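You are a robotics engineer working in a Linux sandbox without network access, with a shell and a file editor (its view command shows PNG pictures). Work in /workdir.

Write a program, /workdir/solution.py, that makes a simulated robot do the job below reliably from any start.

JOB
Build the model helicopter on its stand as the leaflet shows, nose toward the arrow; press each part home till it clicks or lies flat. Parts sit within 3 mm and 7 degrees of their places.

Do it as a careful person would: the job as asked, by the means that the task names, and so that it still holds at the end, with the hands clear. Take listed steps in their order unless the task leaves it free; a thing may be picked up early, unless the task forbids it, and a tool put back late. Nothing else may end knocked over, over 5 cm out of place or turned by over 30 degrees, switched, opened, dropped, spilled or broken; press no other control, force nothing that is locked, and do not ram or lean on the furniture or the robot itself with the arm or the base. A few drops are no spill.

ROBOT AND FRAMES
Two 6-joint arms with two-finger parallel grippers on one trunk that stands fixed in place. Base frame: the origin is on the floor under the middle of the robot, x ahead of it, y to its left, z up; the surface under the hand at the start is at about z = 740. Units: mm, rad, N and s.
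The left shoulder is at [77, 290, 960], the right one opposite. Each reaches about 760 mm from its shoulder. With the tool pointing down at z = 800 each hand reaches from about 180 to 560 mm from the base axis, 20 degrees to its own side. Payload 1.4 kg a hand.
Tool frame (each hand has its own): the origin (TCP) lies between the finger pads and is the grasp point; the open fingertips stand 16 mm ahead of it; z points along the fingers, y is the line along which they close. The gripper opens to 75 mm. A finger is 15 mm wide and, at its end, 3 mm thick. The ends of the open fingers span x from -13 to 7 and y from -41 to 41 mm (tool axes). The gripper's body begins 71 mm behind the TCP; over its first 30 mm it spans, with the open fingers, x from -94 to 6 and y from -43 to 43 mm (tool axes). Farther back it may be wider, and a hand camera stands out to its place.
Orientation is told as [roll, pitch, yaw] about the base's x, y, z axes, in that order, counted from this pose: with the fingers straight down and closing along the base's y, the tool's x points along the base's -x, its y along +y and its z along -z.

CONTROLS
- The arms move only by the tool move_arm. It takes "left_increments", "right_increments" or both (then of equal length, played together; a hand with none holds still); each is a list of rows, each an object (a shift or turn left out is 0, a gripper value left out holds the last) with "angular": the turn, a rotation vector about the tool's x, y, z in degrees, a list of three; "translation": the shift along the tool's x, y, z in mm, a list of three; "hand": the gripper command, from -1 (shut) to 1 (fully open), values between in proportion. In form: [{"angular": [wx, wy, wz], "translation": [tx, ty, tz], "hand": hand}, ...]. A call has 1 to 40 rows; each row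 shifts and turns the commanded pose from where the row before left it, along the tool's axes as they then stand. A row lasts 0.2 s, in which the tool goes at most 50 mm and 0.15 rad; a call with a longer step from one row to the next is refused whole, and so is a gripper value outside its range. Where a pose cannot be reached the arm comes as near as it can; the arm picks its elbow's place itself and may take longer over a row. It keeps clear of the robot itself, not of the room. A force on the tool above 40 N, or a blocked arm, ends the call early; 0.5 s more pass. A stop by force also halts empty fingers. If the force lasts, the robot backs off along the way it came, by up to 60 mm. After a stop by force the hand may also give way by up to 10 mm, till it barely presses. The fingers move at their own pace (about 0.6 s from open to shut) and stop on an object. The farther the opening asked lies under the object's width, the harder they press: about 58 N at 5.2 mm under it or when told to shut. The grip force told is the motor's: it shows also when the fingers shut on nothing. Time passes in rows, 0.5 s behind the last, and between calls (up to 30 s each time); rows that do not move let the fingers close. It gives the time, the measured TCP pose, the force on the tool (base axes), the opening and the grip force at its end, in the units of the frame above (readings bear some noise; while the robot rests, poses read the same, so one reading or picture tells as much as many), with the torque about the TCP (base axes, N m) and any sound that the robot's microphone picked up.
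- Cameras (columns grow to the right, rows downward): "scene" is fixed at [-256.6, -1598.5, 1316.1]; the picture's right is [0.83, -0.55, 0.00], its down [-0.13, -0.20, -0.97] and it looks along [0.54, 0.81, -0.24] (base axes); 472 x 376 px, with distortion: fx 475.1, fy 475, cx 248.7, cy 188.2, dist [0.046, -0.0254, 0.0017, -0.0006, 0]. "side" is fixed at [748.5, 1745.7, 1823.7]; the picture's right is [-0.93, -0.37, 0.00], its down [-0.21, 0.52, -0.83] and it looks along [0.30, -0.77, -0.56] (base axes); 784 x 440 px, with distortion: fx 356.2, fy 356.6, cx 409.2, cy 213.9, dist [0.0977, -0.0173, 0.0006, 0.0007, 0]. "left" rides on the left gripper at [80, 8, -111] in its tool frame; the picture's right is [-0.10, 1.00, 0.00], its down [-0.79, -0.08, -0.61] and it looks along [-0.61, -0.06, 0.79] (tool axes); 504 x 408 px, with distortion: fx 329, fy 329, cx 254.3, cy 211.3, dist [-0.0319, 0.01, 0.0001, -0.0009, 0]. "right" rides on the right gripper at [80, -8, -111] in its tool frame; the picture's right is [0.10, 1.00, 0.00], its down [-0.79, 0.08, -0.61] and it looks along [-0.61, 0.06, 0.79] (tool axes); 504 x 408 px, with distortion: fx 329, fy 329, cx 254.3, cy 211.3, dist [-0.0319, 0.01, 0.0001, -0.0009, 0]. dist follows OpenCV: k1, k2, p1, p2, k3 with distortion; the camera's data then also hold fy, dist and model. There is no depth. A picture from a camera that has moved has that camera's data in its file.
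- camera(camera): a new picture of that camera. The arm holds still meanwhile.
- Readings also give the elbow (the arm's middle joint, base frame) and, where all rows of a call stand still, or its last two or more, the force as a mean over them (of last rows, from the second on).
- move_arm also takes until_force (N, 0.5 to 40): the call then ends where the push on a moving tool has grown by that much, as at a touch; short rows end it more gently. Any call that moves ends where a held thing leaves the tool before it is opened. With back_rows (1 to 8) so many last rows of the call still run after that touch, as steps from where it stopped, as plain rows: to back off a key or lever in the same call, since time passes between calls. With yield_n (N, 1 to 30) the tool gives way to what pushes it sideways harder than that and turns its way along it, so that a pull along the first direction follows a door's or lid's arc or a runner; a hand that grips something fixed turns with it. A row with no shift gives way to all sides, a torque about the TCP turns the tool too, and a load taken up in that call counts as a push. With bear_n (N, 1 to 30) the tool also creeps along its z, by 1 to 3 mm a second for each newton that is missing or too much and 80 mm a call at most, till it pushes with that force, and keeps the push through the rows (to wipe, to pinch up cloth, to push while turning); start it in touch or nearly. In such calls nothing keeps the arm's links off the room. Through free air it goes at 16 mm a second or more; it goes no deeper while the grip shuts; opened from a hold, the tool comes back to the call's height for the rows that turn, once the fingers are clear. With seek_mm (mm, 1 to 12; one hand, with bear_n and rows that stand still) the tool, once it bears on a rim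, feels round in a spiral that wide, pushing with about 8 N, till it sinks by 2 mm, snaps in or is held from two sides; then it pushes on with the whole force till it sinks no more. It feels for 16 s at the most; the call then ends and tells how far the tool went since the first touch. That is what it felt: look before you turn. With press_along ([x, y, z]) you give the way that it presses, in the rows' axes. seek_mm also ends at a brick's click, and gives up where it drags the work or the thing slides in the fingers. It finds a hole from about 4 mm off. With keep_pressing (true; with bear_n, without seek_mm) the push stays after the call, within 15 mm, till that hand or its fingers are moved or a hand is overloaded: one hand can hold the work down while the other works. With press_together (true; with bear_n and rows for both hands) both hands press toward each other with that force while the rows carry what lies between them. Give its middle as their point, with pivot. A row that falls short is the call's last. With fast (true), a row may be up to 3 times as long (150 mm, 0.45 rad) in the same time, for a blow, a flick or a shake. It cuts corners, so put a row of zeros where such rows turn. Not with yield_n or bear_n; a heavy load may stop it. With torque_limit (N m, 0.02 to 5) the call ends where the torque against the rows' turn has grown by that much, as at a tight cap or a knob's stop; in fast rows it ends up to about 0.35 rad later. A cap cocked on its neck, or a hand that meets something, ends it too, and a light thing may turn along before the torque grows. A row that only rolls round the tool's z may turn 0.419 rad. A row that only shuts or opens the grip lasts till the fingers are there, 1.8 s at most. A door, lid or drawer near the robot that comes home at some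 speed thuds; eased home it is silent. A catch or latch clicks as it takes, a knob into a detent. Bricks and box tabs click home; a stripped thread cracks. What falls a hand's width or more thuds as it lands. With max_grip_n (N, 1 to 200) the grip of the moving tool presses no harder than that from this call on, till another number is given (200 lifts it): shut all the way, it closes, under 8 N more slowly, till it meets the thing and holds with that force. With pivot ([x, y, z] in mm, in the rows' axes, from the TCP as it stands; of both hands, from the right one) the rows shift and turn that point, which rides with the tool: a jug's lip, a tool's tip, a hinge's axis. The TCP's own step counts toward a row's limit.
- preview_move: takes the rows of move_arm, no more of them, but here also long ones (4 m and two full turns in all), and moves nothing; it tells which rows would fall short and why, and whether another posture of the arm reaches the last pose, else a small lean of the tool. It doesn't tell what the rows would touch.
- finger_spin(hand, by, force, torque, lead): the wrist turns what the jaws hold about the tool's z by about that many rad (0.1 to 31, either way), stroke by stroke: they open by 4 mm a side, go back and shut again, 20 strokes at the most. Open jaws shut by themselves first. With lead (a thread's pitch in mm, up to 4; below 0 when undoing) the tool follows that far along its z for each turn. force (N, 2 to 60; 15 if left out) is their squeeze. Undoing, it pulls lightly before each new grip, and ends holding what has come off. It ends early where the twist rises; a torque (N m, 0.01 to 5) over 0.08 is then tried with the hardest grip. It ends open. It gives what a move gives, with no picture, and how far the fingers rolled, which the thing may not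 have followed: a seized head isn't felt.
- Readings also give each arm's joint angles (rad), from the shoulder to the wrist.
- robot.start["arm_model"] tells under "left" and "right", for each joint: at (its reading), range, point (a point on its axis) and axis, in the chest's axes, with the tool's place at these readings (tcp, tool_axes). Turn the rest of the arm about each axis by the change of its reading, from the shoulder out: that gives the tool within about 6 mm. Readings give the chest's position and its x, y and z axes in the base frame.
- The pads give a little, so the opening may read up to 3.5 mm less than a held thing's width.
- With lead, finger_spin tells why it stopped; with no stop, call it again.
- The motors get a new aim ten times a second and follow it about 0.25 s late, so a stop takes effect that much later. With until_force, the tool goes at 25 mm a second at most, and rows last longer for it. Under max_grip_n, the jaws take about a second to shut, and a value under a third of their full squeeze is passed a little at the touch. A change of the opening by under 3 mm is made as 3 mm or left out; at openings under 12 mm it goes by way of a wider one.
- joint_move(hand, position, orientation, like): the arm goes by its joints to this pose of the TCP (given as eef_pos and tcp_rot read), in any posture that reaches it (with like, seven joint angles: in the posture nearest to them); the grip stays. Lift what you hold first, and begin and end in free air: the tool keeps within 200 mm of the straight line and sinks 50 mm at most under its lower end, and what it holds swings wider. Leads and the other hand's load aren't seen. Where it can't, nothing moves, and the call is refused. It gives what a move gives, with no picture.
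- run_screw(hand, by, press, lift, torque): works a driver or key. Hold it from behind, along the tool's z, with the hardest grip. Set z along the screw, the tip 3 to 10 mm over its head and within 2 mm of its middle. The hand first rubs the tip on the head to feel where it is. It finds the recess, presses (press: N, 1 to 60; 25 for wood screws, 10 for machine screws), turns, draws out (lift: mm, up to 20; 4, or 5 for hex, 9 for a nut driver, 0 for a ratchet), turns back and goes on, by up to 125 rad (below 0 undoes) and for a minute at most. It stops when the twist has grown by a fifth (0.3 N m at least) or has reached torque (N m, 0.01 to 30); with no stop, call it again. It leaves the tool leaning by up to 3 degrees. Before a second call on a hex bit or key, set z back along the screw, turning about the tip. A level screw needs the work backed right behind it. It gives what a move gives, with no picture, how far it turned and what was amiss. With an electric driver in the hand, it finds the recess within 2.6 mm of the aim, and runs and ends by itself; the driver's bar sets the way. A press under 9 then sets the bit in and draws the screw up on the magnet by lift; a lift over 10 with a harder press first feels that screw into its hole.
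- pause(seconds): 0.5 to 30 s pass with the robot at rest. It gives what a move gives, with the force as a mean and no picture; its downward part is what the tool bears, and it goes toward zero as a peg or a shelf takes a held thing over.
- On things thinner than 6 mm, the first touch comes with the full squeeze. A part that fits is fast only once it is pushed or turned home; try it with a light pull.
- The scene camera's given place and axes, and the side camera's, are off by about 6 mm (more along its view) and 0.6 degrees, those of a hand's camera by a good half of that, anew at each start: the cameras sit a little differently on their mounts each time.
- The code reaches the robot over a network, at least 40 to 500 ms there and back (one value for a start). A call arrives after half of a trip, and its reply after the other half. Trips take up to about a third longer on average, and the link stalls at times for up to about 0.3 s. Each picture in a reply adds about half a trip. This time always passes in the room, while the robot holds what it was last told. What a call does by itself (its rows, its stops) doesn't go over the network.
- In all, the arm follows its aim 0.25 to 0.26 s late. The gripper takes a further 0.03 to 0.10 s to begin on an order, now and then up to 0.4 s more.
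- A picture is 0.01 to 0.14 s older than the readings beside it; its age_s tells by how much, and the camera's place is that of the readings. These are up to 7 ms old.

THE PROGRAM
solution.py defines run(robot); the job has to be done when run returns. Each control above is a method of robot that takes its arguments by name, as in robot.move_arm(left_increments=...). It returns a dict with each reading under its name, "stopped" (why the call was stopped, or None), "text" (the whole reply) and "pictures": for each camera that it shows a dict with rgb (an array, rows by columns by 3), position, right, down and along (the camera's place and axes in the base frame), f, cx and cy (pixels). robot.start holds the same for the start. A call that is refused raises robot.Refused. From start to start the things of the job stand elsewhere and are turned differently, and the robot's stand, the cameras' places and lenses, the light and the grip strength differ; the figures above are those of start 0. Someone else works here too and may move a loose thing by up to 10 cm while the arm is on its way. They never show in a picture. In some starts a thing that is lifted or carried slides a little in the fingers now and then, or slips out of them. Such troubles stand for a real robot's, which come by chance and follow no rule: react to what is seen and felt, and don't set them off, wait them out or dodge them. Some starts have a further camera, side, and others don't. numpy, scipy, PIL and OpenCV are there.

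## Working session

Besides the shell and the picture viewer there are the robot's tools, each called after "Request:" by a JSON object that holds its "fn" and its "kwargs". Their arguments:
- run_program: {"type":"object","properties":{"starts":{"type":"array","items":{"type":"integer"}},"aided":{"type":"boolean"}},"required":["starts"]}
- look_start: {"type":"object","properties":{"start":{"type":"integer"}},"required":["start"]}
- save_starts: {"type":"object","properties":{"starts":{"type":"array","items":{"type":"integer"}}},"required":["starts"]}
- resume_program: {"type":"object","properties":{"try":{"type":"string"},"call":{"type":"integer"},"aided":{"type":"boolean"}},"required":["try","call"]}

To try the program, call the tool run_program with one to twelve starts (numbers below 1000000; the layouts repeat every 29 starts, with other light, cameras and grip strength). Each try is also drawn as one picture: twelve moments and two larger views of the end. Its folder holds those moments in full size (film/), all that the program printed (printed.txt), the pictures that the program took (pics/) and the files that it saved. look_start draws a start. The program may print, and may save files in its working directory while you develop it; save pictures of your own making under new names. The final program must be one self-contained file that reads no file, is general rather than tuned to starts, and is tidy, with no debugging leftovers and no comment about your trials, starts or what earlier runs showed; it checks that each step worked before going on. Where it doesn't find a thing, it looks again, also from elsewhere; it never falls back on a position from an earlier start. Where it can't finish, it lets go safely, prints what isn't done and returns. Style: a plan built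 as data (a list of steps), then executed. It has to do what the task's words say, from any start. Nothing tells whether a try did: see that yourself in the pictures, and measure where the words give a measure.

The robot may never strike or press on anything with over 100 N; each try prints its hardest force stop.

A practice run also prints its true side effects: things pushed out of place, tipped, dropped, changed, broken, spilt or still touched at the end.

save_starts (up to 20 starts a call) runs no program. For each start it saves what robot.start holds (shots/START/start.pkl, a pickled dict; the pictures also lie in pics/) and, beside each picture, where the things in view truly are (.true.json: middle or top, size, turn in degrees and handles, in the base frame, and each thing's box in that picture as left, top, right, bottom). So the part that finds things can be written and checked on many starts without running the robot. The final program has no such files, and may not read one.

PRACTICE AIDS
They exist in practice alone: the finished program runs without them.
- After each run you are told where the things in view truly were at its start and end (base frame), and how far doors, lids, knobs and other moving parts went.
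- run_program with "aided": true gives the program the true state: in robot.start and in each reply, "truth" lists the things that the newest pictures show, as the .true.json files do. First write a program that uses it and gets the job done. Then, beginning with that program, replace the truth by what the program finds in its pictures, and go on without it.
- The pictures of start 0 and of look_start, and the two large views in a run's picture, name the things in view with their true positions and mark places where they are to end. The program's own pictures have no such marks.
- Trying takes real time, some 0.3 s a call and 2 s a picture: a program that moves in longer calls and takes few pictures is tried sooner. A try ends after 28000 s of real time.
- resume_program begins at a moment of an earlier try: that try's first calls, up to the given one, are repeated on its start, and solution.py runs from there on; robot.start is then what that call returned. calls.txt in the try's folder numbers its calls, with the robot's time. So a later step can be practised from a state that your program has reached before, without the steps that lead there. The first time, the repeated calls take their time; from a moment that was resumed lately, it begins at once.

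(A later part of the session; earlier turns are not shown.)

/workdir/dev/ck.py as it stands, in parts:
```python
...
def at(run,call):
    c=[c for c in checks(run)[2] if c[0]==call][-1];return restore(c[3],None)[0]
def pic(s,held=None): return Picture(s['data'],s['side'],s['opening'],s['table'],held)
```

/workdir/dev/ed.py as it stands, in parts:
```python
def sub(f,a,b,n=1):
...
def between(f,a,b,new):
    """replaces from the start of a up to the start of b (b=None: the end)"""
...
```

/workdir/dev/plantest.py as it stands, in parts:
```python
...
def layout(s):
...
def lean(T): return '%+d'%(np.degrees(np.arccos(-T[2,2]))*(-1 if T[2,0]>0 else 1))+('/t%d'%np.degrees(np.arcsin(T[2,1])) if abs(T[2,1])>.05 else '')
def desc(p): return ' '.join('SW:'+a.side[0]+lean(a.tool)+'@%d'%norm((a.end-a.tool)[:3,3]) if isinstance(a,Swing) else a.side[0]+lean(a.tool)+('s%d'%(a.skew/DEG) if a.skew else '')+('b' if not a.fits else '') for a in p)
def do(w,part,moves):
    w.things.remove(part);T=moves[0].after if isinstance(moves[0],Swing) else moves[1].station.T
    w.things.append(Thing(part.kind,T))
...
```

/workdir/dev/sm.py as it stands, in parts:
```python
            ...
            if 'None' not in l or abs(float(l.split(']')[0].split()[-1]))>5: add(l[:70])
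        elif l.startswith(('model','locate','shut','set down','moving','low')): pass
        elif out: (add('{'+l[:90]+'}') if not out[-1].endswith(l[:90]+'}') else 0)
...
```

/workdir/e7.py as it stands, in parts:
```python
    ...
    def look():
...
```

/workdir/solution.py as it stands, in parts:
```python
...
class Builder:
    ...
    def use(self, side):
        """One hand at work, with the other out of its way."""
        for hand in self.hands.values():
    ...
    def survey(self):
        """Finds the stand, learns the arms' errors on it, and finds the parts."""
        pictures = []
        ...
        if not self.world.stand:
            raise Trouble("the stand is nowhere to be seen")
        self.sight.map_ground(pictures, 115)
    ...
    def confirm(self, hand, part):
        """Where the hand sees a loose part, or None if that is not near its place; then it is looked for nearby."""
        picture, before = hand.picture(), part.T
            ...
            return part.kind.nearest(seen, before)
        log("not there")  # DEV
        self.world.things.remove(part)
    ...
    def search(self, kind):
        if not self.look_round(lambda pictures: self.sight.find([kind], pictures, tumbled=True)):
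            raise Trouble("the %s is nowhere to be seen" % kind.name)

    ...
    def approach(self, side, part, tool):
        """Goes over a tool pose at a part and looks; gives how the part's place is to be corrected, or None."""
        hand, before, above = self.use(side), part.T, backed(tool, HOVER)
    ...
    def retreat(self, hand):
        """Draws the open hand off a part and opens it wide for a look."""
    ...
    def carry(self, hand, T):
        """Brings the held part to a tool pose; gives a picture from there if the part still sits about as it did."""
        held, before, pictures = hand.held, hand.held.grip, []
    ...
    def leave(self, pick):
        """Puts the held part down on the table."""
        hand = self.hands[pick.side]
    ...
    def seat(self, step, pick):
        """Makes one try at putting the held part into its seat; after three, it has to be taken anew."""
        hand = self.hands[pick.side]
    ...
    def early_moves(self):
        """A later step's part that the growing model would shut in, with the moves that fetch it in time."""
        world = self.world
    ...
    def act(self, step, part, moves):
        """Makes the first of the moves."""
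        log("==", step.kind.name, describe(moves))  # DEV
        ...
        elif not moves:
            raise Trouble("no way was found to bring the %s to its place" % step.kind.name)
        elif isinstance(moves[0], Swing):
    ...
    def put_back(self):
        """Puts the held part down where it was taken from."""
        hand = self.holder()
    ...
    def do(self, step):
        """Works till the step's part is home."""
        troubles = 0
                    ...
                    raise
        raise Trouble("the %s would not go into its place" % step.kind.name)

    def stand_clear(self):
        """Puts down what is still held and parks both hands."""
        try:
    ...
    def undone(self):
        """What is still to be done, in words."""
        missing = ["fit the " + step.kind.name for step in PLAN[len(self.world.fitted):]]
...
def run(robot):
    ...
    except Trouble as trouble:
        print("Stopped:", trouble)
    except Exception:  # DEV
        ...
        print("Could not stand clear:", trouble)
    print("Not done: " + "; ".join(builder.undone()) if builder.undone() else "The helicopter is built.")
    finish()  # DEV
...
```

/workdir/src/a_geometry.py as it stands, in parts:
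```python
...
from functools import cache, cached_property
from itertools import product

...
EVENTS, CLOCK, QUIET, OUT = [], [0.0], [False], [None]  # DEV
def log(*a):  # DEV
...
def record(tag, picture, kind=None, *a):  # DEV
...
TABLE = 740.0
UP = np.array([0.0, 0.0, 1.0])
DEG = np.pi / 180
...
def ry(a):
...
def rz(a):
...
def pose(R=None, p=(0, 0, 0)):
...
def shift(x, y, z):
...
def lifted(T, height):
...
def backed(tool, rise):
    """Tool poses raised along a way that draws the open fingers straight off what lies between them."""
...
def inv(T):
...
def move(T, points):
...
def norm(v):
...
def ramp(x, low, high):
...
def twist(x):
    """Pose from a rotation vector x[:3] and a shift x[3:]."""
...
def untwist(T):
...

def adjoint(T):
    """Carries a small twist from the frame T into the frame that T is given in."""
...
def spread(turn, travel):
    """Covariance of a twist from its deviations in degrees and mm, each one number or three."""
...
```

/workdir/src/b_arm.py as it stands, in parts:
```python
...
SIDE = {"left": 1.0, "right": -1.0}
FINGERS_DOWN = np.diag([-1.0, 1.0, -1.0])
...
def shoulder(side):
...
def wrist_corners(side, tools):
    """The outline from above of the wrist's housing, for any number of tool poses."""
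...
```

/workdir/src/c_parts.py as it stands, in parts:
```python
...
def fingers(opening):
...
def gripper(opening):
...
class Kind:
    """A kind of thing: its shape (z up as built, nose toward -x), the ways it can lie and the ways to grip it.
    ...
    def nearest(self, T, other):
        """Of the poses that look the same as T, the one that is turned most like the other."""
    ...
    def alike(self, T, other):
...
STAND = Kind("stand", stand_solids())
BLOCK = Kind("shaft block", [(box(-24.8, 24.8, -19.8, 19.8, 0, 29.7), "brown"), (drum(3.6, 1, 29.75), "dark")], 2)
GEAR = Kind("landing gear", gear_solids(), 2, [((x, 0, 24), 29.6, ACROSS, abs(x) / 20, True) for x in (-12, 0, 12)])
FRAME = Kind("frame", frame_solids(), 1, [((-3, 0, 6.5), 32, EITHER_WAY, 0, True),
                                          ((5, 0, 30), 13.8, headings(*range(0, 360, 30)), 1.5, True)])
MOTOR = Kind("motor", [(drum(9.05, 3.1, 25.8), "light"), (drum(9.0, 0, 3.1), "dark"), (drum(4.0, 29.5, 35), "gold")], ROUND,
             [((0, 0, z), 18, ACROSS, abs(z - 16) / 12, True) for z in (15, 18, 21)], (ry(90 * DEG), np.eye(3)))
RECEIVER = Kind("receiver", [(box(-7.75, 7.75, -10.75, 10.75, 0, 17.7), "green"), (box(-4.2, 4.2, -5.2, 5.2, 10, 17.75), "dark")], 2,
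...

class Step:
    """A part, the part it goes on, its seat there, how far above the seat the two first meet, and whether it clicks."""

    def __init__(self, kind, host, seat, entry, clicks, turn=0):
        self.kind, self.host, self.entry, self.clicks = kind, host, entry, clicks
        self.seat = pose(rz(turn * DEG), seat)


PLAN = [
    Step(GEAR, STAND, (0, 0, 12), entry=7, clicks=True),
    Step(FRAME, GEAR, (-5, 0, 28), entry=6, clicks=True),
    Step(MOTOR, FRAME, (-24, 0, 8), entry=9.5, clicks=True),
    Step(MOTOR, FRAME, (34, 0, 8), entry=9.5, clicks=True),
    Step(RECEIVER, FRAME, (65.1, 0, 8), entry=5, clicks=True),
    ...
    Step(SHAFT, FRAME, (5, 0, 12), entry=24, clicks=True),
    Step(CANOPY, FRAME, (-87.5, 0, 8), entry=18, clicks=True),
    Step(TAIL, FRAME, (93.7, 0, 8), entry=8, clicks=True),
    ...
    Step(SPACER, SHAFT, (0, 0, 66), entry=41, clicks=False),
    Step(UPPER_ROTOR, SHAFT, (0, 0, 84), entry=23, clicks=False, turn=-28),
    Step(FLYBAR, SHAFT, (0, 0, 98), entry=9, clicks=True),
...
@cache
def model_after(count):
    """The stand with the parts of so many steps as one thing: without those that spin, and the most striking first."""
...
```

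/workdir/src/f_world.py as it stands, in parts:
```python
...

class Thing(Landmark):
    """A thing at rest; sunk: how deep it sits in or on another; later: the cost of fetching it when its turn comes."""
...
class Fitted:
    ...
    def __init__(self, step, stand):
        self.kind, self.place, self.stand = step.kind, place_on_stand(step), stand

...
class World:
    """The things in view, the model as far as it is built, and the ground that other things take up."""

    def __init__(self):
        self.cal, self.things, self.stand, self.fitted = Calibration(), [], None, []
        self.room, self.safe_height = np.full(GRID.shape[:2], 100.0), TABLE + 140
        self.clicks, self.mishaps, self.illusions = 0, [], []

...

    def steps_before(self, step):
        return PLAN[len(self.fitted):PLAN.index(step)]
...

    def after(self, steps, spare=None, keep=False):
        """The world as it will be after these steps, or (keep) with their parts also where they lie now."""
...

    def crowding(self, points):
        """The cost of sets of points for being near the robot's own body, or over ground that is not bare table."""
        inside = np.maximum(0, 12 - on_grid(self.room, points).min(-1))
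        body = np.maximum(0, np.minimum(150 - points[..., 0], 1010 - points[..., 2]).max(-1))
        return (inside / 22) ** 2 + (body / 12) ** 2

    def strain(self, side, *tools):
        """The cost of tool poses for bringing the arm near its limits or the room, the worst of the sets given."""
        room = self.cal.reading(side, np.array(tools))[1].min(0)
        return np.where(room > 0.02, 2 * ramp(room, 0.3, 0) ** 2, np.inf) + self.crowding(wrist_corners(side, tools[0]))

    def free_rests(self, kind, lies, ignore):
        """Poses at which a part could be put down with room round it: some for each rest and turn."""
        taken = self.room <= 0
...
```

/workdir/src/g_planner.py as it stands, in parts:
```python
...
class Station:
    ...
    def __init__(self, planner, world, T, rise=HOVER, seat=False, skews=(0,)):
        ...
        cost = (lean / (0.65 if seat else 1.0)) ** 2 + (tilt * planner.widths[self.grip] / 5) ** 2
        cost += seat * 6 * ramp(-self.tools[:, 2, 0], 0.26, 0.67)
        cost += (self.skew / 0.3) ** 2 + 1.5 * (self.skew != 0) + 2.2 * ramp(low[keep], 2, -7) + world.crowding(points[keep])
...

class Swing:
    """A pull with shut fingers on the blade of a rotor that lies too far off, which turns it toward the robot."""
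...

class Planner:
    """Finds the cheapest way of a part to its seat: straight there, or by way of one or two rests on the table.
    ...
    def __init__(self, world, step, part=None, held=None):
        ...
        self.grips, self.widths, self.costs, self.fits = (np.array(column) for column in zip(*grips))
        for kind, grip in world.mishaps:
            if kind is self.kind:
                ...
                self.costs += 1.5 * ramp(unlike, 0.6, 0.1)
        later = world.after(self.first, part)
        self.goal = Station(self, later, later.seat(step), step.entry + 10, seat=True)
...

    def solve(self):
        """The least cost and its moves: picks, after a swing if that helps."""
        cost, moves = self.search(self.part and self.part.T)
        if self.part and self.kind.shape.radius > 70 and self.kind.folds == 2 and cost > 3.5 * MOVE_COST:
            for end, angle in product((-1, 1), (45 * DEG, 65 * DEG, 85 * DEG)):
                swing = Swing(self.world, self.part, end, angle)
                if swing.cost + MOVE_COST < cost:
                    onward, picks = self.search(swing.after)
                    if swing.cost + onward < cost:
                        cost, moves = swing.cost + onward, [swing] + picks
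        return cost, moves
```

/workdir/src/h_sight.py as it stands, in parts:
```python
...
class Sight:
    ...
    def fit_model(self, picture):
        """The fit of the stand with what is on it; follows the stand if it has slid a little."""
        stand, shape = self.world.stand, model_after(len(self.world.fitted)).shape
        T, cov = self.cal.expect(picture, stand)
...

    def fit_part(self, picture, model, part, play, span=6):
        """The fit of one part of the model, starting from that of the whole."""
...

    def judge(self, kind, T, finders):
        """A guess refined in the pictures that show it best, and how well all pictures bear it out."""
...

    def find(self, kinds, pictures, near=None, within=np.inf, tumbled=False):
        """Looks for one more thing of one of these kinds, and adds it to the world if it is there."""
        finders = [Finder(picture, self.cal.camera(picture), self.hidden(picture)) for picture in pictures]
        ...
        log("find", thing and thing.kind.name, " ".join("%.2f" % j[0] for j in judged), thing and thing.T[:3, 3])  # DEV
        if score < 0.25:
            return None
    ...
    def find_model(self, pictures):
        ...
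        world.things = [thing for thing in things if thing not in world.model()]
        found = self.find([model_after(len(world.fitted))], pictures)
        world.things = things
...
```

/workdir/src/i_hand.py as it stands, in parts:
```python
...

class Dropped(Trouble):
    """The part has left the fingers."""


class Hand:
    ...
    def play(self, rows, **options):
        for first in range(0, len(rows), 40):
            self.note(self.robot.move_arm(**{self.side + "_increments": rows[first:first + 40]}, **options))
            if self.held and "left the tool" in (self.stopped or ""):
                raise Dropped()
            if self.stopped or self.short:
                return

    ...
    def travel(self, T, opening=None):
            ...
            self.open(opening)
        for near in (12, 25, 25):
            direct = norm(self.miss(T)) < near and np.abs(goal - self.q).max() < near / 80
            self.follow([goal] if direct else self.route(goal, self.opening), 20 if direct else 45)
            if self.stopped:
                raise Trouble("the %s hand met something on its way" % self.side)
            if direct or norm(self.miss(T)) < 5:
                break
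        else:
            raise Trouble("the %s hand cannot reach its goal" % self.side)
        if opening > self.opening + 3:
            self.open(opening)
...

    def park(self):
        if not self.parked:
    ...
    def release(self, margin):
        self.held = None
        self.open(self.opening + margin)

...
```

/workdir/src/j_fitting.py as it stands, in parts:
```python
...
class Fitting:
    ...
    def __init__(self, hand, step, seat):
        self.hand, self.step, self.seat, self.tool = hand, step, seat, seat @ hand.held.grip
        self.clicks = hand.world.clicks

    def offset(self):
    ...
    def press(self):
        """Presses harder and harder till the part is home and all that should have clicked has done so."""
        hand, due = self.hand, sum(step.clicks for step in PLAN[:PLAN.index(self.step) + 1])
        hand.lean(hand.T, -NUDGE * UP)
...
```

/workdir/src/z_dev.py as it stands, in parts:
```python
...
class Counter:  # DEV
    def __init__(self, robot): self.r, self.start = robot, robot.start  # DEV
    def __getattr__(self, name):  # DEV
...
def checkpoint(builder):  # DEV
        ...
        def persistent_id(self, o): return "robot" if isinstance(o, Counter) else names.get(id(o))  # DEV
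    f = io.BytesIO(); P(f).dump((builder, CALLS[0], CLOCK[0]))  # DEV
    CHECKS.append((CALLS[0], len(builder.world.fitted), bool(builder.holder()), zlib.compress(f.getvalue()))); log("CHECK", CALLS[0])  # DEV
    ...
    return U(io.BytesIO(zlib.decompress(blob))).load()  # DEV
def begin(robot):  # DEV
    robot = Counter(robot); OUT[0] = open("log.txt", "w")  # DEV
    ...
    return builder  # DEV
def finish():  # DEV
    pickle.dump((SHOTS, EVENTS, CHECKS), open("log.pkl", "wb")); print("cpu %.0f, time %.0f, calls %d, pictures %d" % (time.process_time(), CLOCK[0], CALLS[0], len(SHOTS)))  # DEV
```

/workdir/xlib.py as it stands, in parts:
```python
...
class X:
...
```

```bash
cd /workdir && cat > /tmp/e.py <<'E'
import sys
sys.path.insert(0,'dev')
from ed import *
sub('a_geometry.py','def adjoint(T):','''def unlikeness(poses, T, length):
    """How far any number of poses are from one; a shift by this length counts as much as a turn by 40 degrees."""
    difference = (poses - T)[..., :3, :]
    return norm(norm(difference[..., :3])) + norm(difference[..., 3]) / length


def adjoint(T):''')
between('c_parts.py','class Step:','PLAN = [','''class Step:
    """A part, the part it goes on, its seat there, how far above the seat the two first meet, and whether it clicks.

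    turn: its angle on the host in degrees. covers: a part that it goes over, and may take along if it comes off again.
    """

    def __init__(self, kind, host, seat, entry, clicks, turn=0, covers=None):
        self.kind, self.host, self.entry, self.clicks, self.covers = kind, host, entry, clicks, covers
        self.seat = pose(rz(turn * DEG), seat)


''')
sub('c_parts.py','entry=18, clicks=True)','entry=18, clicks=True, covers=BATTERY)')
sub('c_parts.py','turn=61','turn=57')
sub('c_parts.py','turn=-28','turn=-29')
between('c_parts.py','def model_after(count):',None,'''def model_after(steps):
    """The stand with the parts of these steps as one thing: without those that spin, and the most striking first."""
    parts = [(STAND, np.eye(4))] + [(step.kind, place_on_stand(step)) for step in steps if step.kind not in SPINNING]
    parts.sort(key=lambda part: part[0] is not CANOPY)
    name = "model%d" % len(steps)  # DEV
    return Kind("model", [(move(T, corners), colour) for kind, T in parts for corners, colour in kind.shape.pieces])
''')
sub('c_parts.py','    name = "model%d" % len(steps)  # DEV\n','')
sub('f_world.py','self.kind, self.place, self.stand = step.kind,','self.step, self.kind, self.place, self.stand = step, step.kind,')
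sub('f_world.py','''    """The things in view, the model as far as it is built, and the ground that other things take up."""
''','''    """The things in view, the model as far as it is built, and the ground that other things take up.

    It also remembers grips that failed, tool poses that a hand could not get to, and things that were not really there.
    """
''')
sub('f_world.py','self.clicks, self.mishaps, self.illusions = 0, [], []','self.clicks, self.mishaps, self.blocked, self.illusions = 0, [], [], []')
between('f_world.py','    def steps_before','    def after(','''    def done(self):
        return tuple(step for step in PLAN if any(part.step is step for part in self.fitted))

    def todo(self):
        return [step for step in PLAN if step not in self.done()]

    def steps_before(self, step):
        return self.todo()[:self.todo().index(step)]

    def missing(self):
        """The kinds of which fewer parts are known than the steps still need."""
        needed = [step.kind for step in self.todo()]
        return [kind for kind in dict.fromkeys(needed) if len(self.loose(kind)) < needed.count(kind)]

    def build(self, step):
        self.fitted.append(Fitted(step, self.stand))
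        self.things.append(self.fitted[-1])
        return self.fitted[-1]

    def unbuild(self, part):
        self.fitted.remove(part)
        self.things.remove(part)

''')
between('f_world.py','    def crowding','    def free_rests','''    def crowding(self, points):
        """The cost of sets of points for being near the robot's own body, or over ground that is not bare table."""
        inside = np.maximum(0, 12 - on_grid(self.room, points).min(-1))
        return (inside / 22) ** 2 + body_cost(points)

    def strain(self, side, *tools):
        """The cost of tool poses for bringing the arm near its limits or the room, the worst of the sets given."""
        room = self.cal.reading(side, np.array(tools))[1].min(0)
        cost = np.where(room > 0.02, 2 * ramp(room, 0.3, 0) ** 2, np.inf) + self.crowding(wrist_corners(side, tools[0]))
        return cost + sum(6 * ramp(unlikeness(np.array(tools), T, 120).min(0), 1.0, 0.4)
                          for hand, T in self.blocked if hand == side)

''')
sub('f_world.py','class Thing(Landmark):','''def body_cost(points):
    """The cost of sets of points for being near the robot's chest plate, or its mast and shoulders."""
    depths = [np.minimum(front - points[..., 0], top - points[..., 2]).max(-1) for front, top in ((185, 885), (115, 1010))]
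    return (np.maximum(0, np.maximum(*depths)) / 6) ** 2


class Thing(Landmark):''')
sub('g_planner.py','cost += seat * 6 * ramp(-self.tools[:, 2, 0], 0.26, 0.67)','cost += seat * (6 * ramp(-self.tools[:, 2, 0], 0.26, 0.67) + body_cost(points[keep] - (22, 0, 20)))')
between('g_planner.py','        for kind, grip in world.mishaps:','        later = world.after','''        self.costs += sum(1.5 * ramp(unlikeness(self.grips, grip, 20), 0.6, 0.1)
                          for kind, grip in world.mishaps if kind is self.kind)
''')
between('g_planner.py','class Swing:','class Planner:','''class Push:
    """A stroke with shut fingers that brings a part from a place where it cannot be gripped to a better one.

    way: the part's poses in turn. spots: where the fingertip may meet it, coming from behind and passing over its height.
    """

    def __init__(self, world, part, way, spots, behind, height, cost):
        self.after, facing, strokes = way[-1], np.arctan2(behind[1], behind[0]), []
        for aside, lean, roll in product(range(-100, 101, 25), range(15, 56, 5), (-105, -80, -40, 0, 40, 80, 105)):
            R = rz(facing + aside * DEG) @ ry(-lean * DEG) @ rz(roll * DEG) @ FINGERS_DOWN
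            overhang, level = max(0, R[:, 2] @ behind / -R[2, 2]), TABLE + 3 + 5.6 * abs(R[2, 0]) + 2.8 * abs(R[2, 1])
            for spot in spots if overhang < 1.05 else ():
                tips = spot + (7 + 0.8 * height * overhang) * behind, move(way[-1] @ inv(way[0]), spot + 2 * behind)
                strokes.append([pose(R, np.r_[tip[:2], level] - 16 * R[:, 2]) for tip in tips])
        tools, ends = np.swapaxes(strokes, 0, 1)
        points = hull_points(tools, 0.0)
        cost += 3 * np.arccos(-tools[:, 2, 2]) ** 2 + world.crowding(np.hstack([points, hull_points(ends, 0.0)]))
        cost += np.where((points[..., 2] - TABLE > HULL_ROOM).all(1), 0, np.inf)
        cost += 3 * sum(world.gap(part.kind.shape, T, 2, part) < 2 for T in way[1:])
        costs = np.array([cost + world.strain(side, tools, lifted(tools, HOVER), ends) for side in SIDE])
        self.cost = np.inf
        for hand, k in zip(*np.unravel_index(costs.argsort(axis=None)[:60], costs.shape)):
            if costs[hand, k] >= self.cost:
                break
            gap = part.kind.shape.gap(gripper(0), inv(part.T) @ tools[k], 5)
            for share in np.linspace(0, 1, 10):
                gap = world.gap(gripper(0), tools[k] + share * (ends[k] - tools[k]), gap, part)
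            if costs[hand, k] + tightness(gap) < self.cost:
                self.cost, self.side, self.tool, self.end = costs[hand, k] + tightness(gap), list(SIDE)[hand], tools[k], ends[k]


def swings(world, part):
    """Pushes on one arm of a long part that turn it about its hub, toward the robot."""
    hub, length = part.T[:3, 3], part.kind.shape.radius
    for along, angle in product((part.T[:3, 0], -part.T[:3, 0]), (45, 65, 85)):
        behind = np.cross(UP, along) * np.sign(-along[1] or 1)
        turn = -angle * DEG * np.sign(np.cross(along, behind)[2])
        way = [shift(*hub) @ pose(rz(a)) @ shift(*-hub) @ part.T for a in np.linspace(0, turn, 9)]
        yield Push(world, part, way, [hub + length * (share * along + 0.07 * behind) for share in (0.56, 0.75, 0.9)],
                   behind, 12, MOVE_COST)


def shoves(world, part):
    """Pushes at the middle of a part that slide it over the table."""
    middle = move(part.T, part.kind.shape.middle)
    points = move(part.T, part.kind.shape.probes) - middle
    for heading, distance in product(range(0, 360, 40), (45, 80)):
        behind, aside, _ = rz(heading * DEG).T
        inline = points[np.abs(points @ aside) < 7]
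        way = [shift(*-length * behind) @ part.T for length in np.linspace(0, distance, 6)]
        yield Push(world, part, way, [middle + (inline @ behind).max() * behind], behind,
                   middle[2] + inline[:, 2].max() - TABLE, 2 * MOVE_COST + distance / 30)


''')
between('g_planner.py','    def solve(self):',None,'''    def solve(self):
        """The least cost and its moves: picks, after a push if that helps."""
        cost, moves = self.search(self.part and self.part.T)
        on_the_table = self.part and not self.part.sunk
        for pushes, worth, possible in ((swings, 3.5, self.kind in SPINNING), (shoves, 6, True)):
            if on_the_table and possible and cost > worth * MOVE_COST:
                for push in sorted(pushes(self.world, self.part), key=lambda push: push.cost):
                    if push.cost + MOVE_COST < cost:
                        onward, picks = self.search(push.after)
                        if push.cost + onward < cost:
                            cost, moves = push.cost + onward, [push] + picks
        return cost, moves
''')
sub('h_sight.py','model_after(len(self.world.fitted))','model_after(self.world.done())',2)
sub('h_sight.py','model_after(len(world.fitted))','model_after(world.done())')
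between('h_sight.py','    def fit_part(','    def judge(','''    def fit_part(self, picture, model, part, play, span=6, height=0):
        """The fit of one part of the model, starting from that of the whole."""
        place = lifted(inv(self.world.stand.T) @ part.T, height)
        T, cov = model.T @ place, carry(inv(place), model.cov) + play
        fit = fit_turned(picture, part.kind, T, cov, self.screens(picture, part.kind.shape, T, [part]), span)
        record("locate", picture, part.kind, fit)  # DEV
        log("   locate", part.kind.name, untwist(inv(T) @ fit.T) / ([DEG] * 3 + [1] * 3), "q", fit.quality, int(fit.seen))  # DEV
        return fit

    def seat(self, picture, model, step):
        """Where this picture shows a step's seat, for the hand that took it."""
        host = next(part for part in self.world.model() if part.kind is step.host)
        return self.cal.camera(picture) @ self.fit_part(picture, model, host, spread([0.4, 0.4, 1], [0.7, 0.7, 0.5])).T @ step.seat

    def misplacement(self, picture, part):
        """How far the picture shows a fitted part off its place, as a twist; None if it does not show it there."""
        model = self.fit_model(picture)
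        for heights, span, tilt in (([0], 6, 2), (np.arange(0, part.step.entry + 4, 7), 90, 4)):
            fit = max((self.fit_part(picture, model, part, spread([tilt, tilt, 3], [2, 2, 3]), span, height) for height in heights),
                      key=lambda fit: fit.quality * (fit.seen > 12))
            offset = part.kind.offset(model.T @ part.place, fit.T)
            log("RESULT", part.kind.name, offset / ([DEG] * 3 + [1] * 3), "q %.2f %.2f" % (model.quality, fit.quality))  # DEV
            if fit.quality > 0.55 and fit.seen > 12 and norm(offset[3:5]) < 5:
                return offset

''')
sub('j_fitting.py','hand, due = self.hand, sum(step.clicks for step in PLAN[:PLAN.index(self.step) + 1])','hand, due = self.hand, sum(step.clicks for step in self.hand.world.done() + (self.step,))\n        self.pressed = True')
sub('j_fitting.py','self.clicks = hand.world.clicks\n','self.clicks, self.pressed = hand.world.clicks, False\n')
between('i_hand.py','        for near in (12, 25, 25):','        if opening > self.opening + 3:','''        for near in (12, 25, 25):
            direct = norm(self.miss(T)) < near and np.abs(goal - self.q).max() < near / 80
            self.follow([goal] if direct else self.route(goal, self.opening), 20 if direct else 45)
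            there = not self.stopped and (direct or norm(self.miss(T)) < 5)
            if there or self.stopped:
                break
        if not there:
            self.world.blocked.append((self.side, T))
            raise Trouble("the %s hand cannot get to where it is needed" % self.side)
''')
sub('i_hand.py','''        self.held = None
        self.open(self.opening + margin)''','''        width, self.held = self.held.width, None
        self.open(width + margin)''')
E
python /tmp/e.py && cat > src/k_job.py <<'E'
from j_fitting import *
# ---------------------------------------------------------------- looking round

# Tool poses from which the left hand overlooks its half of the table: x, y, z, heading and lean; the right one mirrors them.
OVERLOOKS = [(240, 130, 980, 0, 0), (390, 110, 970, 0, 0), (490, 110, 950, -10, 12), (435, 375, 950, 10, 18),
             (390, 430, 970, 0, 0), (240, 440, 980, 0, 0)]
PATCHES = [(330, 100), (510, 100), (690, 100), (690, 340), (510, 380), (330, 380)]
SEARCH_ORDER = [[FRAME], [GEAR], [CANOPY], [UPPER_ROTOR], [LOWER_ROTOR], [BLOCK, BLOCK_WITH_SHAFT], [SHAFT], [TAIL],
                [BATTERY], [FLYBAR], [MOTOR], [MOTOR], [RECEIVER], [SWASHPLATE], [SPACER]]


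def most_unlike(postures, first, count):
    """So many postures that differ as much as they can, beginning at a share of the list."""
    chosen = postures[int(first * len(postures)):][:1]
    while len(chosen) < min(count, len(postures)):
        chosen.append(max(postures, key=lambda q: norm(np.array(chosen) - q).min()))
    return chosen


class Scout:
    """Moves the hands' cameras about to find things."""

    def __init__(self, robot):
        self.world, self.dice = World(), np.random.default_rng(0)
        self.cal, self.sight = self.world.cal, Sight(self.world)
        self.hands = {side: Hand(robot, side, self.world) for side in SIDE}

    def use(self, side):
        """One hand at work, with the other out of its way."""
        for hand in self.hands.values():
            if hand.side != side:
                hand.park()
        return self.hands[side]

    def sides(self):
        """The two sides, first that of the hand which is at work."""
        return sorted(SIDE, key=lambda side: self.hands[side].parked)

    def visit(self, hand, postures, openings=repeat(75)):
        """Pictures from those of these postures that the hand can get to."""
        for q, opening in zip(postures, openings):
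            if hand.gap(q, opening) > 12:
                try:
                    self.use(hand.side).travel(self.cal.tool(hand.side, q), opening)
                except Trouble:
                    log("cannot visit")  # DEV
                    continue
                yield hand.picture()

    def overlook(self, hand, places):
        s = SIDE[hand.side]
        tools = [pose(rz(s * heading * DEG) @ ry(-lean * DEG) @ FINGERS_DOWN, (x, s * y, z)) for x, y, z, heading, lean in places]
        return list(self.visit(hand, map(hand.posture, tools)))

    def viewpoints(self, hand, point, distances):
        """Postures from which the hand's camera has a point in plain view, the steepest views first."""
        mount, toward = self.cal.mount(hand.side), point - shoulder(hand.side)
        sight = mount[:3, :3] @ (0, -0.25, 0.97)
        tools = []
        for lean, heading, distance in product((-10, -25, 5, -40, 20, 35, 50), np.arange(-100, 101, 20), distances):
            R = rz(np.arctan2(toward[1], toward[0]) + heading * DEG) @ ry(-lean * DEG) @ FINGERS_DOWN
            tools.append(pose(R, point - R @ (mount[:3, 3] + distance * sight)))
        tools = np.array(tools)
        points = hull_points(tools, 75.0)
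        good = points[..., 2].min(1) > self.world.safe_height - 5
        good &= self.world.crowding(points) + self.world.strain(hand.side, tools) < 1.2
        return [q for q in self.cal.reading(hand.side, tools[good])[0] if hand.gap(q, 75) > 20]

    def circle(self, hand, point, distances=(200, 260)):
        """Two pictures of a point from different sides."""
        postures = self.viewpoints(hand, point, distances)
        return self.visit(hand, most_unlike(postures[:len(postures) // 2 + 2], self.dice.random(), 2))

    def views(self, hand, point):
        """A picture from where the hand is, then others of a point, as far as they are asked for."""
        yield hand.picture()
        yield from self.circle(hand, point)

    def calibrate(self, hand):
        """Looks at the stand from many sides, and at the fingers at several openings."""
        postures = self.viewpoints(hand, self.world.stand.T[:3, 3], (260, 320))
        if len(postures) < 15:
            postures += self.viewpoints(hand, self.world.stand.T[:3, 3], (370, 420))
        for picture in self.visit(hand, sorted(most_unlike(postures, 0.3, 6), key=lambda q: q[5]), (75, 50, 26, 12, 50, 75)):
            self.sight.learn_mount(picture)
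            self.sight.measure(picture, self.world.stand)

    def survey(self):
        """Finds the stand, learns the arms' errors on it, and finds the parts."""
        pictures = []
        for hand in self.hands.values():
            own = self.overlook(hand, OVERLOOKS[::-1])
            hand.table = table_colour([picture.rgb for picture in own])
            for picture in own:
                picture.table = hand.table
            self.sight.learn_mount(own[0])
            if not self.world.stand:
                self.sight.find_model(own)
            pictures += own
        if not self.world.stand and not self.look_round(self.sight.find_model):
            raise Trouble("the stand is nowhere to be seen")
        self.sight.map_ground(pictures, 115)
        for side in self.sides():
            self.calibrate(self.hands[side])
        for kinds in SEARCH_ORDER:
            if kinds != [SHAFT] or not self.world.loose(SHAFT):
                self.sight.find(kinds, pictures)
        self.sight.map_ground(pictures, 35)
        self.world.safe_height = TABLE + 65

    def look_round(self, finds):
        """Looks over the whole table, then at each patch of it, till a search of the pictures succeeds."""
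        pictures = []
        for side in self.sides():
            pictures += self.overlook(self.hands[side], OVERLOOKS)
            if finds(pictures):
                return True
        return any(finds(list(self.circle(self.hands[side], np.array([x, SIDE[side] * y, TABLE]), (260, 320))))
                   for side, (x, y) in product(self.sides(), PATCHES))

    def look_near(self, hand, kind, point):
        """Looks for a part near a point, from ever more sides; gives it if it is found."""
        pictures = []
        for picture in self.views(hand, np.r_[point[:2], TABLE]):
            pictures.append(picture)
            found = self.sight.find([kind], pictures, point, 130, tumbled=True, least=0.55 - 0.1 * len(pictures))
            if found:
                return found

    def confirm(self, hand, part):
        """Where the hand sees a loose part, or None if that is not near its place; then it is looked for nearby."""
        picture, before = hand.picture(), part.T
        seen = self.sight.locate(picture, part)
        if seen is not None and part.kind.alike(before, seen):
            return part.kind.nearest(seen, before)
        log("not there")  # DEV
        self.world.things.remove(part)
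        found = self.sight.find([part.kind], [picture], before[:3, 3], 130, tumbled=True)
        if found and part.kind.alike(before, found.T):
            self.world.things[-1] = part
            return part.kind.nearest(found.T, before)
        self.world.illusions.append(part)
        if not found:
            self.look_near(hand, part.kind, before[:3, 3])


# ---------------------------------------------------------------- the job

class Builder(Scout):
    """Carries out the steps of the plan."""

    def __init__(self, robot):
        super().__init__(robot)
        self.early_moves_left, self.refits_left = dict.fromkeys(PLAN, 4), dict.fromkeys(PLAN, 2)
        self.sought_in_vain, self.unchecked = set(), []

    def holder(self):
        return next((hand for hand in self.hands.values() if hand.held), None)

    def approach(self, side, part, tool):
        """Goes over a tool pose at a part and looks; gives how the part's place is to be corrected, or None."""
        hand, before, above = self.use(side), part.T, backed(tool, HOVER)
        hand.travel(above, hand.widest(above) or 25)
        seen = self.confirm(hand, part)
        return None if seen is None else seen @ inv(before)

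    def push(self, part, push):
        hand, correction = self.hands[push.side], self.approach(push.side, part, push.tool)
        if correction is not None:
            hand.open(0)
            if hand.reach(correction @ push.tool):
                hand.line(correction @ push.end, 8 if part.kind in SPINNING else 4, until_force=12)
            log("pushed", hand.miss(correction @ push.end), hand.stopped)  # DEV
            hand.retreat()
            self.world.things.remove(part)
            self.look_near(hand, part.kind, push.after[:3, 3])

    def take(self, step, part, pick):
        hand, correction = self.hands[pick.side], self.approach(pick.side, part, pick.tool)
        if correction is None:
            return
        pick.tool, pick.part = correction @ pick.tool, correction @ pick.part
        hand.open(pick.opening)
        if hand.reach(pick.tool):
            hand.shut()
            log("shut", hand.miss(pick.tool), "width", hand.opening, pick.width, hand.force)  # DEV
            hand.held = self.sight.measure_grip(hand.picture(), step, part, pick)
        if hand.held:
            self.world.things.remove(part)
            hand.line(lifted(hand.T, max(HOVER, part.sunk + 18)))
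        else:
            log("missed", hand.miss(pick.tool), hand.opening, hand.force)  # DEV
            self.world.mishaps.append((part.kind, pick.grip))
            self.world.illusions.append(part)
            hand.open(pick.opening)
            hand.retreat()
            self.confirm(hand, part)

    def carry(self, hand, T):
        """Brings the held part to a tool pose; gives a picture from there if the part still sits about as it did."""
        held, before, pictures = hand.held, hand.held.grip, []
        for goal in (hand.beside(T), T):
            self.use(hand.side).travel(goal)
            if hand.opening < held.width - 4.5:
                raise Dropped()
            pictures.append(hand.picture())
        self.sight.follow_grip(pictures[1].shared_with(pictures[0]), held)
        change = held.kind.offset(inv(before), inv(held.grip))
        return pictures[1] if norm(change[:3]) < 6 * DEG and norm(change[3:]) < 5 else None

    def leave(self, pick):
        """Puts the held part down on the table."""
        hand = self.hands[pick.side]
        if self.carry(hand, lifted(pick.tool, 20)):
            self.set_down(hand, pick.part)

    def set_down(self, hand, T):
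        held, part, tool = hand.held, Thing(hand.held.kind, T), T @ hand.held.grip
        hand.line(lifted(tool, 9))
        hand.lower(tool, -9)
        hand.relax()
        log("set down", hand.miss(tool), hand.stopped, hand.force)  # DEV
        hand.release(TAKE_MARGIN)
        self.world.things.append(part)
        hand.retreat()
        if self.confirm(hand, part) is None:
            self.world.mishaps.append((held.kind, held.planned))

    def put_back(self):
        """Puts the held part down where it was taken from."""
        hand = self.holder()
        held = hand.held
        self.world.mishaps.append((held.kind, held.planned))
        self.use(hand.side).travel(lifted(held.origin @ held.grip, HOVER + 10))
        self.set_down(hand, held.origin)

    def seat(self, step, pick):
        """Makes one try at putting the held part into its seat; after three, it has to be taken anew."""
        hand, world = self.hands[pick.side], self.world
        held, picture = hand.held, self.carry(hand, lifted(pick.tool, step.entry + 12))
        if not picture:
            return
        model = self.sight.fit_model(picture)
        if model.quality < GOOD_FIT and not held.stand_checked:
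            log("stand?")  # DEV
            held.stand_checked = True
            self.look_round(self.sight.find_model)
            return
        seat = step.kind.nearest(self.sight.seat(picture, model, step), pick.part)
        if norm((seat - pick.part)[:3, 3]) > 10 and norm((seat - world.seat(step))[:3, 3]) < 8:
            return
        fitting = Fitting(hand, step, seat)
        try:
            if not fitting.complete(reach=2.5 + 1.5 * held.tries):
                fitting.withdraw()
                held.tries += 1
                self.unchecked = [part for part in world.fitted if part.kind is step.covers and fitting.pressed]
                if held.tries == 3 or self.unchecked:
                    world.mishaps.append((step.kind, held.planned))
                    held.fits = False
                return
        except Dropped:
            log("DROPPED at the seat")  # DEV
        hand.release(LEAVE_MARGIN)
        hand.retreat()
        part = world.build(step)
        if not (step.clicks and world.clicks > fitting.clicks):
            self.inspect(hand, part)
        else: self.sight.misplacement(hand.picture(), part)  # DEV

    def inspect(self, hand, part):
        """Looks at a fitted part that has not clicked; one that is missing or sits badly counts as loose again."""
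        world, step = self.world, part.step
        offsets = (self.sight.misplacement(picture, part) for picture in self.views(hand, move(part.T, part.kind.shape.middle)))
        offset = next((offset for offset in offsets if offset is not None), None)
        if offset is None:
            log("missing")  # DEV
            world.unbuild(part)
        elif (step.clicks or offset[5] > 3.5 or norm(offset[:3]) > 5.5 * DEG) and self.refits_left[step]:
            log("refit")  # DEV
            self.refits_left[step] -= 1
            world.unbuild(part)
            world.things.append(Thing(step.kind, part.T @ twist(offset), sunk=max(1, step.entry - offset[5])))

    def take_stock(self):
        """Checks fitted parts that may have been disturbed, and looks for parts that are lost."""
        world = self.world
        while self.unchecked:
            self.inspect(self.hands[self.sides()[0]], self.unchecked.pop())
        for kind in world.missing():
            needed_now = kind is world.todo()[0].kind and not world.loose(kind)
            if needed_now or kind not in self.sought_in_vain:
                log("search", kind.name)  # DEV
                if not self.look_round(lambda pictures: self.sight.find([kind], pictures, tumbled=True)):
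                    self.sought_in_vain.add(kind)
                    if needed_now:
                        raise Trouble("the %s is nowhere to be seen" % kind.name)

    def early_moves(self):
        """A later step's part that the growing model would shut in, with the moves that fetch it in time."""
        world, todo = self.world, self.world.todo()
        for i, step in enumerate(todo[1:], 1):
            if not self.early_moves_left[step] or any(other.kind is step.kind for other in todo[i + 1:]):
                continue
            for part in world.loose(step.kind):
                if part.later is None:
                    part.later = Planner(world.after(todo[:i], part), step, part).solve()[0]
                if part.later > 15:
                    cost, moves = Planner(world, step, part).solve()
                    if cost < part.later - 1.5 and (cost < 17 or i == 1
                                                    or cost < Planner(world.after(todo[:1], part), step, part).solve()[0] - 0.3):
                        self.early_moves_left[step] -= 1
                        return step, part, moves

    def next_moves(self):
        """What to do next: a step, its loose part if none is held, and the moves that bring that to its seat."""
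        if self.holder():
            held = self.holder().held
            return held.step, None, Planner(self.world, held.step, held=held).solve()[1]
        self.take_stock()
        step = self.world.todo()[0]
        ways = [(*Planner(self.world, step, part).solve(), part) for part in self.world.loose(step.kind)]
        _, moves, part = min(ways, key=lambda way: way[0])
        return self.early_moves() or (step, part, moves)

    def act(self, step, part, moves):
        """Makes the first of the moves."""
        log("==", step.kind.name, describe(moves))  # DEV
        if not moves and not part:
            self.put_back()
        elif not moves:
            self.world.things.remove(part)
            self.world.illusions.append(part)
            raise Trouble("no way was found to bring the %s to its place" % step.kind.name)
        elif isinstance(moves[0], Push):
            self.push(part, moves[0])
        elif part:
            self.take(step, part, moves[0])
        elif moves[0].station.seat:
            self.seat(step, moves[0])
        else:
            self.leave(moves[0])

    def do(self, step):
        """Works till the step's part is home."""
        troubles = 0
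        for _ in range(40):
            if step in self.world.done():
                return
            checkpoint(self)  # DEV
            try:
                self.act(*self.next_moves())
            except Dropped:
                log("DROPPED")  # DEV
                hand = self.holder()
                held, hand.held = hand.held, None
                self.look_near(hand, held.kind, (hand.T @ inv(held.grip))[:3, 3])
            except Trouble as trouble:
                log("TROUBLE", trouble)  # DEV
                troubles += 1
                if troubles > 4:
                    raise
        raise Trouble("the %s would not go into its place" % step.kind.name)

    def stand_clear(self):
        """Puts down what is still held and parks both hands."""
        for action in [self.put_back] * bool(self.holder()) + [self.hands[side].park for side in self.sides()]:
            try:
                action()
            except (Trouble, Dropped) as trouble:
                print("While standing clear:", trouble)

    def undone(self):
        """What is still to be done, in words."""
        loose = self.world.clicks < sum(step.clicks for step in self.world.done())
        return ["fit the " + step.kind.name for step in self.world.todo()] + ["press home a part that has not clicked"] * loose


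def describe(moves):  # DEV
    lean = lambda T: '%+d' % (np.degrees(np.arccos(min(1, -T[2, 2]))) * (-1 if T[2, 0] > 0 else 1)) + ('/t%d' % np.degrees(np.arcsin(T[2, 1])) if abs(T[2, 1]) > .05 else '')  # DEV
    return ' '.join('PUSH:' + a.side[0] + lean(a.tool) + '@%d' % norm((a.end - a.tool)[:3, 3]) if isinstance(a, Push) else a.side[0] + lean(a.tool) + ('s%d' % (a.skew / DEG) if a.skew else '') + 'w%d' % a.width for a in moves)  # DEV


def run(robot):
    robot = Counter(robot)  # DEV
    builder = Builder(robot)
    builder = begin(robot, builder)  # DEV
    try:
        builder.survey()
        for step in PLAN:
            if PLAN.index(step) >= STEPS: break  # DEV
            builder.do(step)
    except Trouble as trouble:
        print("Stopped:", trouble)
    except Exception:  # DEV
        import traceback; traceback.print_exc(file=__import__("sys").stdout)  # DEV
    builder.stand_clear()
    print("Not done: " + "; ".join(builder.undone()) if builder.undone() else "The helicopter is built.")
    finish()  # DEV
E
cat > /tmp/e.py <<'E'
import sys
sys.path.insert(0,'dev')
from ed import *
sub('a_geometry.py','from itertools import product','from itertools import product, repeat')
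sub('i_hand.py','''class Dropped(Trouble):
    """The part has left the fingers."""
''','''class Dropped(Exception):
    """The part has left the fingers."""
''')
sub('i_hand.py','    def park(self):','''    def retreat(self):
        """Draws the open hand off a part and opens it wide for a look."""
        self.line(backed(self.T, HOVER))
        if (self.widest(self.T) or 0) > self.opening + 3:
            self.open(self.widest(self.T))

    def park(self):''')
sub('i_hand.py','''            self.note(self.robot.move_arm(**{self.side + "_increments": rows[first:first + 40]}, **options))
''','''            try:
                self.note(self.robot.move_arm(**{self.side + "_increments": rows[first:first + 40]}, **options))
            except self.robot.Refused as refusal:
                raise Trouble("a move was refused: %s" % refusal)
''')
sub('i_hand.py','                raise Dropped()','                raise Dropped("the part has left the fingers")')
sub('k_job.py','                raise Dropped()','                raise Dropped("the fingers are empty")')
sub('h_sight.py','within=np.inf, tumbled=False):\n        """Looks for one more','within=np.inf, tumbled=False, least=0.25):\n        """Looks for one more')
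sub('h_sight.py','if score < 0.25:','if score < least:')
sub('z_dev.py','self.r, self.start = robot, robot.start','self.r, self.start, self.Refused = robot, robot.start, robot.Refused')
between('z_dev.py','def begin(robot):','def finish','''def begin(robot, builder):  # DEV
    OUT[0] = open("log.txt", "w")  # DEV
    if not RESUME: return builder  # DEV
    builder, CALLS[0], CLOCK[0] = restore(base64.b64decode(RESUME), robot); builder.survey = lambda: None  # DEV
    return upgrade(builder)  # DEV
def upgrade(b):  # DEV
    for k, v in dict(dice=np.random.default_rng(0), sought_in_vain=set(), unchecked=[]).items(): b.__dict__.setdefault(k, v)  # DEV
    b.world.__dict__.setdefault("blocked", [])  # DEV
    for p, s in zip(b.world.fitted, PLAN): p.__dict__.setdefault("step", s)  # DEV
    return b  # DEV
''')
sub('z_dev.py','    f = io.BytesIO();','    builder.__dict__.pop("survey", None); f = io.BytesIO();')
E
python /tmp/e.py && python build.py && sed -i 's/return restore(c\[3\],None)\[0\]/return upgrade(restore(c[3],None)[0])/' dev/ck.py && sed -i "s/isinstance(a,Swing)/isinstance(a,Push)/; s/isinstance(moves\[0\],Swing)/isinstance(moves[0],Push)/" dev/plantest.py && (OMP_NUM_THREADS=1 timeout 550 python dev/plantest.py 0 2 4 6 8 10 12 14 16 18 20 22 24 26 28 > /tmp/p0.txt 2>&1 & OMP_NUM_THREADS=1 timeout 550 python dev/plantest.py 1 3 5 7 9 11 13 15 17 19 21 23 25 27 > /tmp/p1.txt 2>&1; wait; cat /tmp/p0.txt /tmp/p1.txt | sort -n | cut -c1-330)
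```

```text
2278 lines
0 43s lower 13(l+45 l+45 r-14 r-14); upper 17(r+40 r+40)
1 13s [0:flyba 20 l+35 l+35 l-10 l-10]; space?; upper 14(r+45 r+45 l-14 l-14)
2 39s upper 16(SW:r+40/t-39@172 r+35 r+35 l+0 l+0)
3 9s upper 15(SW:r+29/t-29@145 r+29 r+29)
4 35s [0:flyba 22 r+35 r+35 r-19 r-19]; [1:upper 21 SW:r-35/t33@140 r+35 r+35 r+19 r+19]; lower 12(l+40 l+40 r-14 r-14); upper 13(r+29 r+29)
5 58s [1:motor 27 r+40s33 r+40 l+40 l-50]; [1:upper 30 SW:r+45/t44@176 r+45 r+45 r-10 r-10]; lower 17(SW:l+35/t34@92 l+45 l+45 r+14 r+14); upper 14(r+25b r+25b r-10 r-10); flyba 13(r-29 r-29)
6 80s lower 16(SW:l-29/t-28@88 l+45 l+45 l+14 l+14); upper 20(SW:r+35/t-34@92 r+45 r+45 l-4 l-4)
7 11s [0:flyba 24 l+35 l+35 l-14 l-14]
8 20s [0:flyba 19 r-19 r-19 r-19 r-19]; motor 17(r+40s-18 r+40 l+45 l-45); lower 13(l+40 l+40 r-10 r-10)
9 7s [0:upper 15 r+45 r+45 r+14 r+14]; lower 13(l+45 l+45 r-14 r-14)
10 24s [0:space 16 l+0 l+0 r+14 r+14]; [0:upper 19 SW:r+25/t24@117 r+35 r+35 r+14 r+14]; lower 12(l+45 l+45 r-10 r-10)
11 103s [0:tail  25 r+44/t-44b r-45/t45b r+19 r+19]; upper 18(SW:r+40/t39@113 r+35 r+35 r+0 r+0)
12 123s [0:upper inf SW:l+54/t53@71 l+40b l+40b l-10 l-10]; [0:upper inf l+40b l+40b l-10 l-10]; [0:flyba 21 SW:l-25/t24@40 l+40 l+40 l-14 l-14]; [0:flyba inf l+40 l+40 l-14 l-14]; lower 16(SW:l-29/t-28@91 l+35 l+35 l+14 l+14)
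13 21s upper 12(r+45 r+45 r+4 r+4); flyba 13(l+50 l+50 r+0 r+0)
14 41s lower 12(r+40 r+40 r+10 r+10); upper 16(SW:r+35/t-34@146 r+35 r+35)
15 56s lower 13(l+45 l+45 r-14 r-14); upper 18(SW:r+40/t-24@111 r+29 r+29)
16 24s [0:flyba 17 l+40 l+40 l+14 l+14]; [0:upper 18 SW:r-29/t-28@111 r+35 r+35 l+10 l+10]
17 83s lower 16(SW:l-29/t28@140 l+40 l+40 l-4 l-4); upper 21(SW:r+50/t-48@120 r+45 r+45 l+10 l+10)
18 39s [0:flyba inf r+29 r+29 r-14 r-14]; tail  21(r+39/t34b r+39/t34b r-44/t-44b r+45/t45b r+10 r+10); space 13(r-40 r-40); upper 13(r+45 r+45 r+14 r+14)
19 108s [1:upper 33 SW:r+35/t-34@119 r+40 r+40 r+19 r+19]; [1:upper 17 r+40 r+40 r+19 r+19]; tail  17(r-44/t34b r-57/t-55b r+10 r+10); lower 18(SW:l+29/t29@102 l+45 l+45 r-14 r-14); flyba 13(r+50 r+50 r-19 r-19)
20 32s lower 15(SW:l-29/t-28@146 l+35 l+35 l+0 l+0); upper 13(r+45 r+45 r-14 r-14)
21 31s [0:flyba 18 r-14 r-14 r+14 r+14]; [0:upper 22 SW:r-29/t-28@91 r+35 r+35 r+14 r+14]; lower 12(l+45 l+45 r+14 r+14)
22 39s lower 16(SW:l-29/t28@173 l+40 l+40 l-4 l-4)
```

```bash
cd /workdir && wc -l src/*.py
cat > /tmp/pf.py <<'E'
import sys,cProfile,pstats
sys.path.insert(0,'/workdir/dev')
from plantest import *
w=layout(12)
st=PLAN[12];part=w.loose(UPPER_ROTOR)[0]
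cProfile.run('r=Planner(w.after(PLAN[:12],part),st,part).solve()','/tmp/prof')
print(r[0],desc(r[1]))
pstats.Stats('/tmp/prof').sort_stats('cumtime').print_stats(16)
E
OMP_NUM_THREADS=1 python /tmp/pf.py | cut -c1-150 | grep -v '^$'
```

```text
   242 src/a_geometry.py
    66 src/b_arm.py
   219 src/c_parts.py
   267 src/d_vision.py
    98 src/e_calibration.py
   133 src/f_world.py
   217 src/g_planner.py
   248 src/h_sight.py
   232 src/i_hand.py
   112 src/j_fitting.py
   399 src/k_job.py
    33 src/z_dev.py
  2266 total
inf 
Fri Jan  1 16:00:52 2027    /tmp/prof
         1815586 function calls (1814781 primitive calls) in 2.597 seconds
   Ordered by: cumulative time
   List reduced from 197 to 16 due to restriction <16>
   ncalls  tottime  percall  cumtime  percall filename:lineno(function)
        1    0.000    0.000    2.597    2.597 {built-in method builtins.exec}
        1    0.000    0.000    2.597    2.597 <string>:1(<module>)
        1    0.000    0.000    2.574    2.574 /workdir/src/g_planner.py:206(solve)
  900/122    0.001    0.000    2.534    0.021 {built-in method builtins.sorted}
       24    0.328    0.014    2.516    0.105 /workdir/src/g_planner.py:95(__init__)
        7    0.005    0.001    1.498    0.214 /workdir/src/g_planner.py:120(swings)
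       19    0.008    0.000    1.036    0.055 /workdir/src/g_planner.py:131(shoves)
    10045    0.021    0.000    0.910    0.000 /workdir/src/a_geometry.py:212(gap)
     3118    0.024    0.000    0.900    0.000 /workdir/src/f_world.py:97(gap)
     5758    0.250    0.000    0.708    0.000 /workdir/src/a_geometry.py:203(clearance)
    42427    0.033    0.000    0.491    0.000 /workdir/src/a_geometry.py:71(norm)
    49717    0.317    0.000    0.317    0.000 {method 'reduce' of 'numpy.ufunc' objects}
    70045    0.086    0.000    0.241    0.000 /workdir/src/a_geometry.py:40(pose)
    31751    0.114    0.000    0.226    0.000 /workdir/src/a_geometry.py:63(inv)
```

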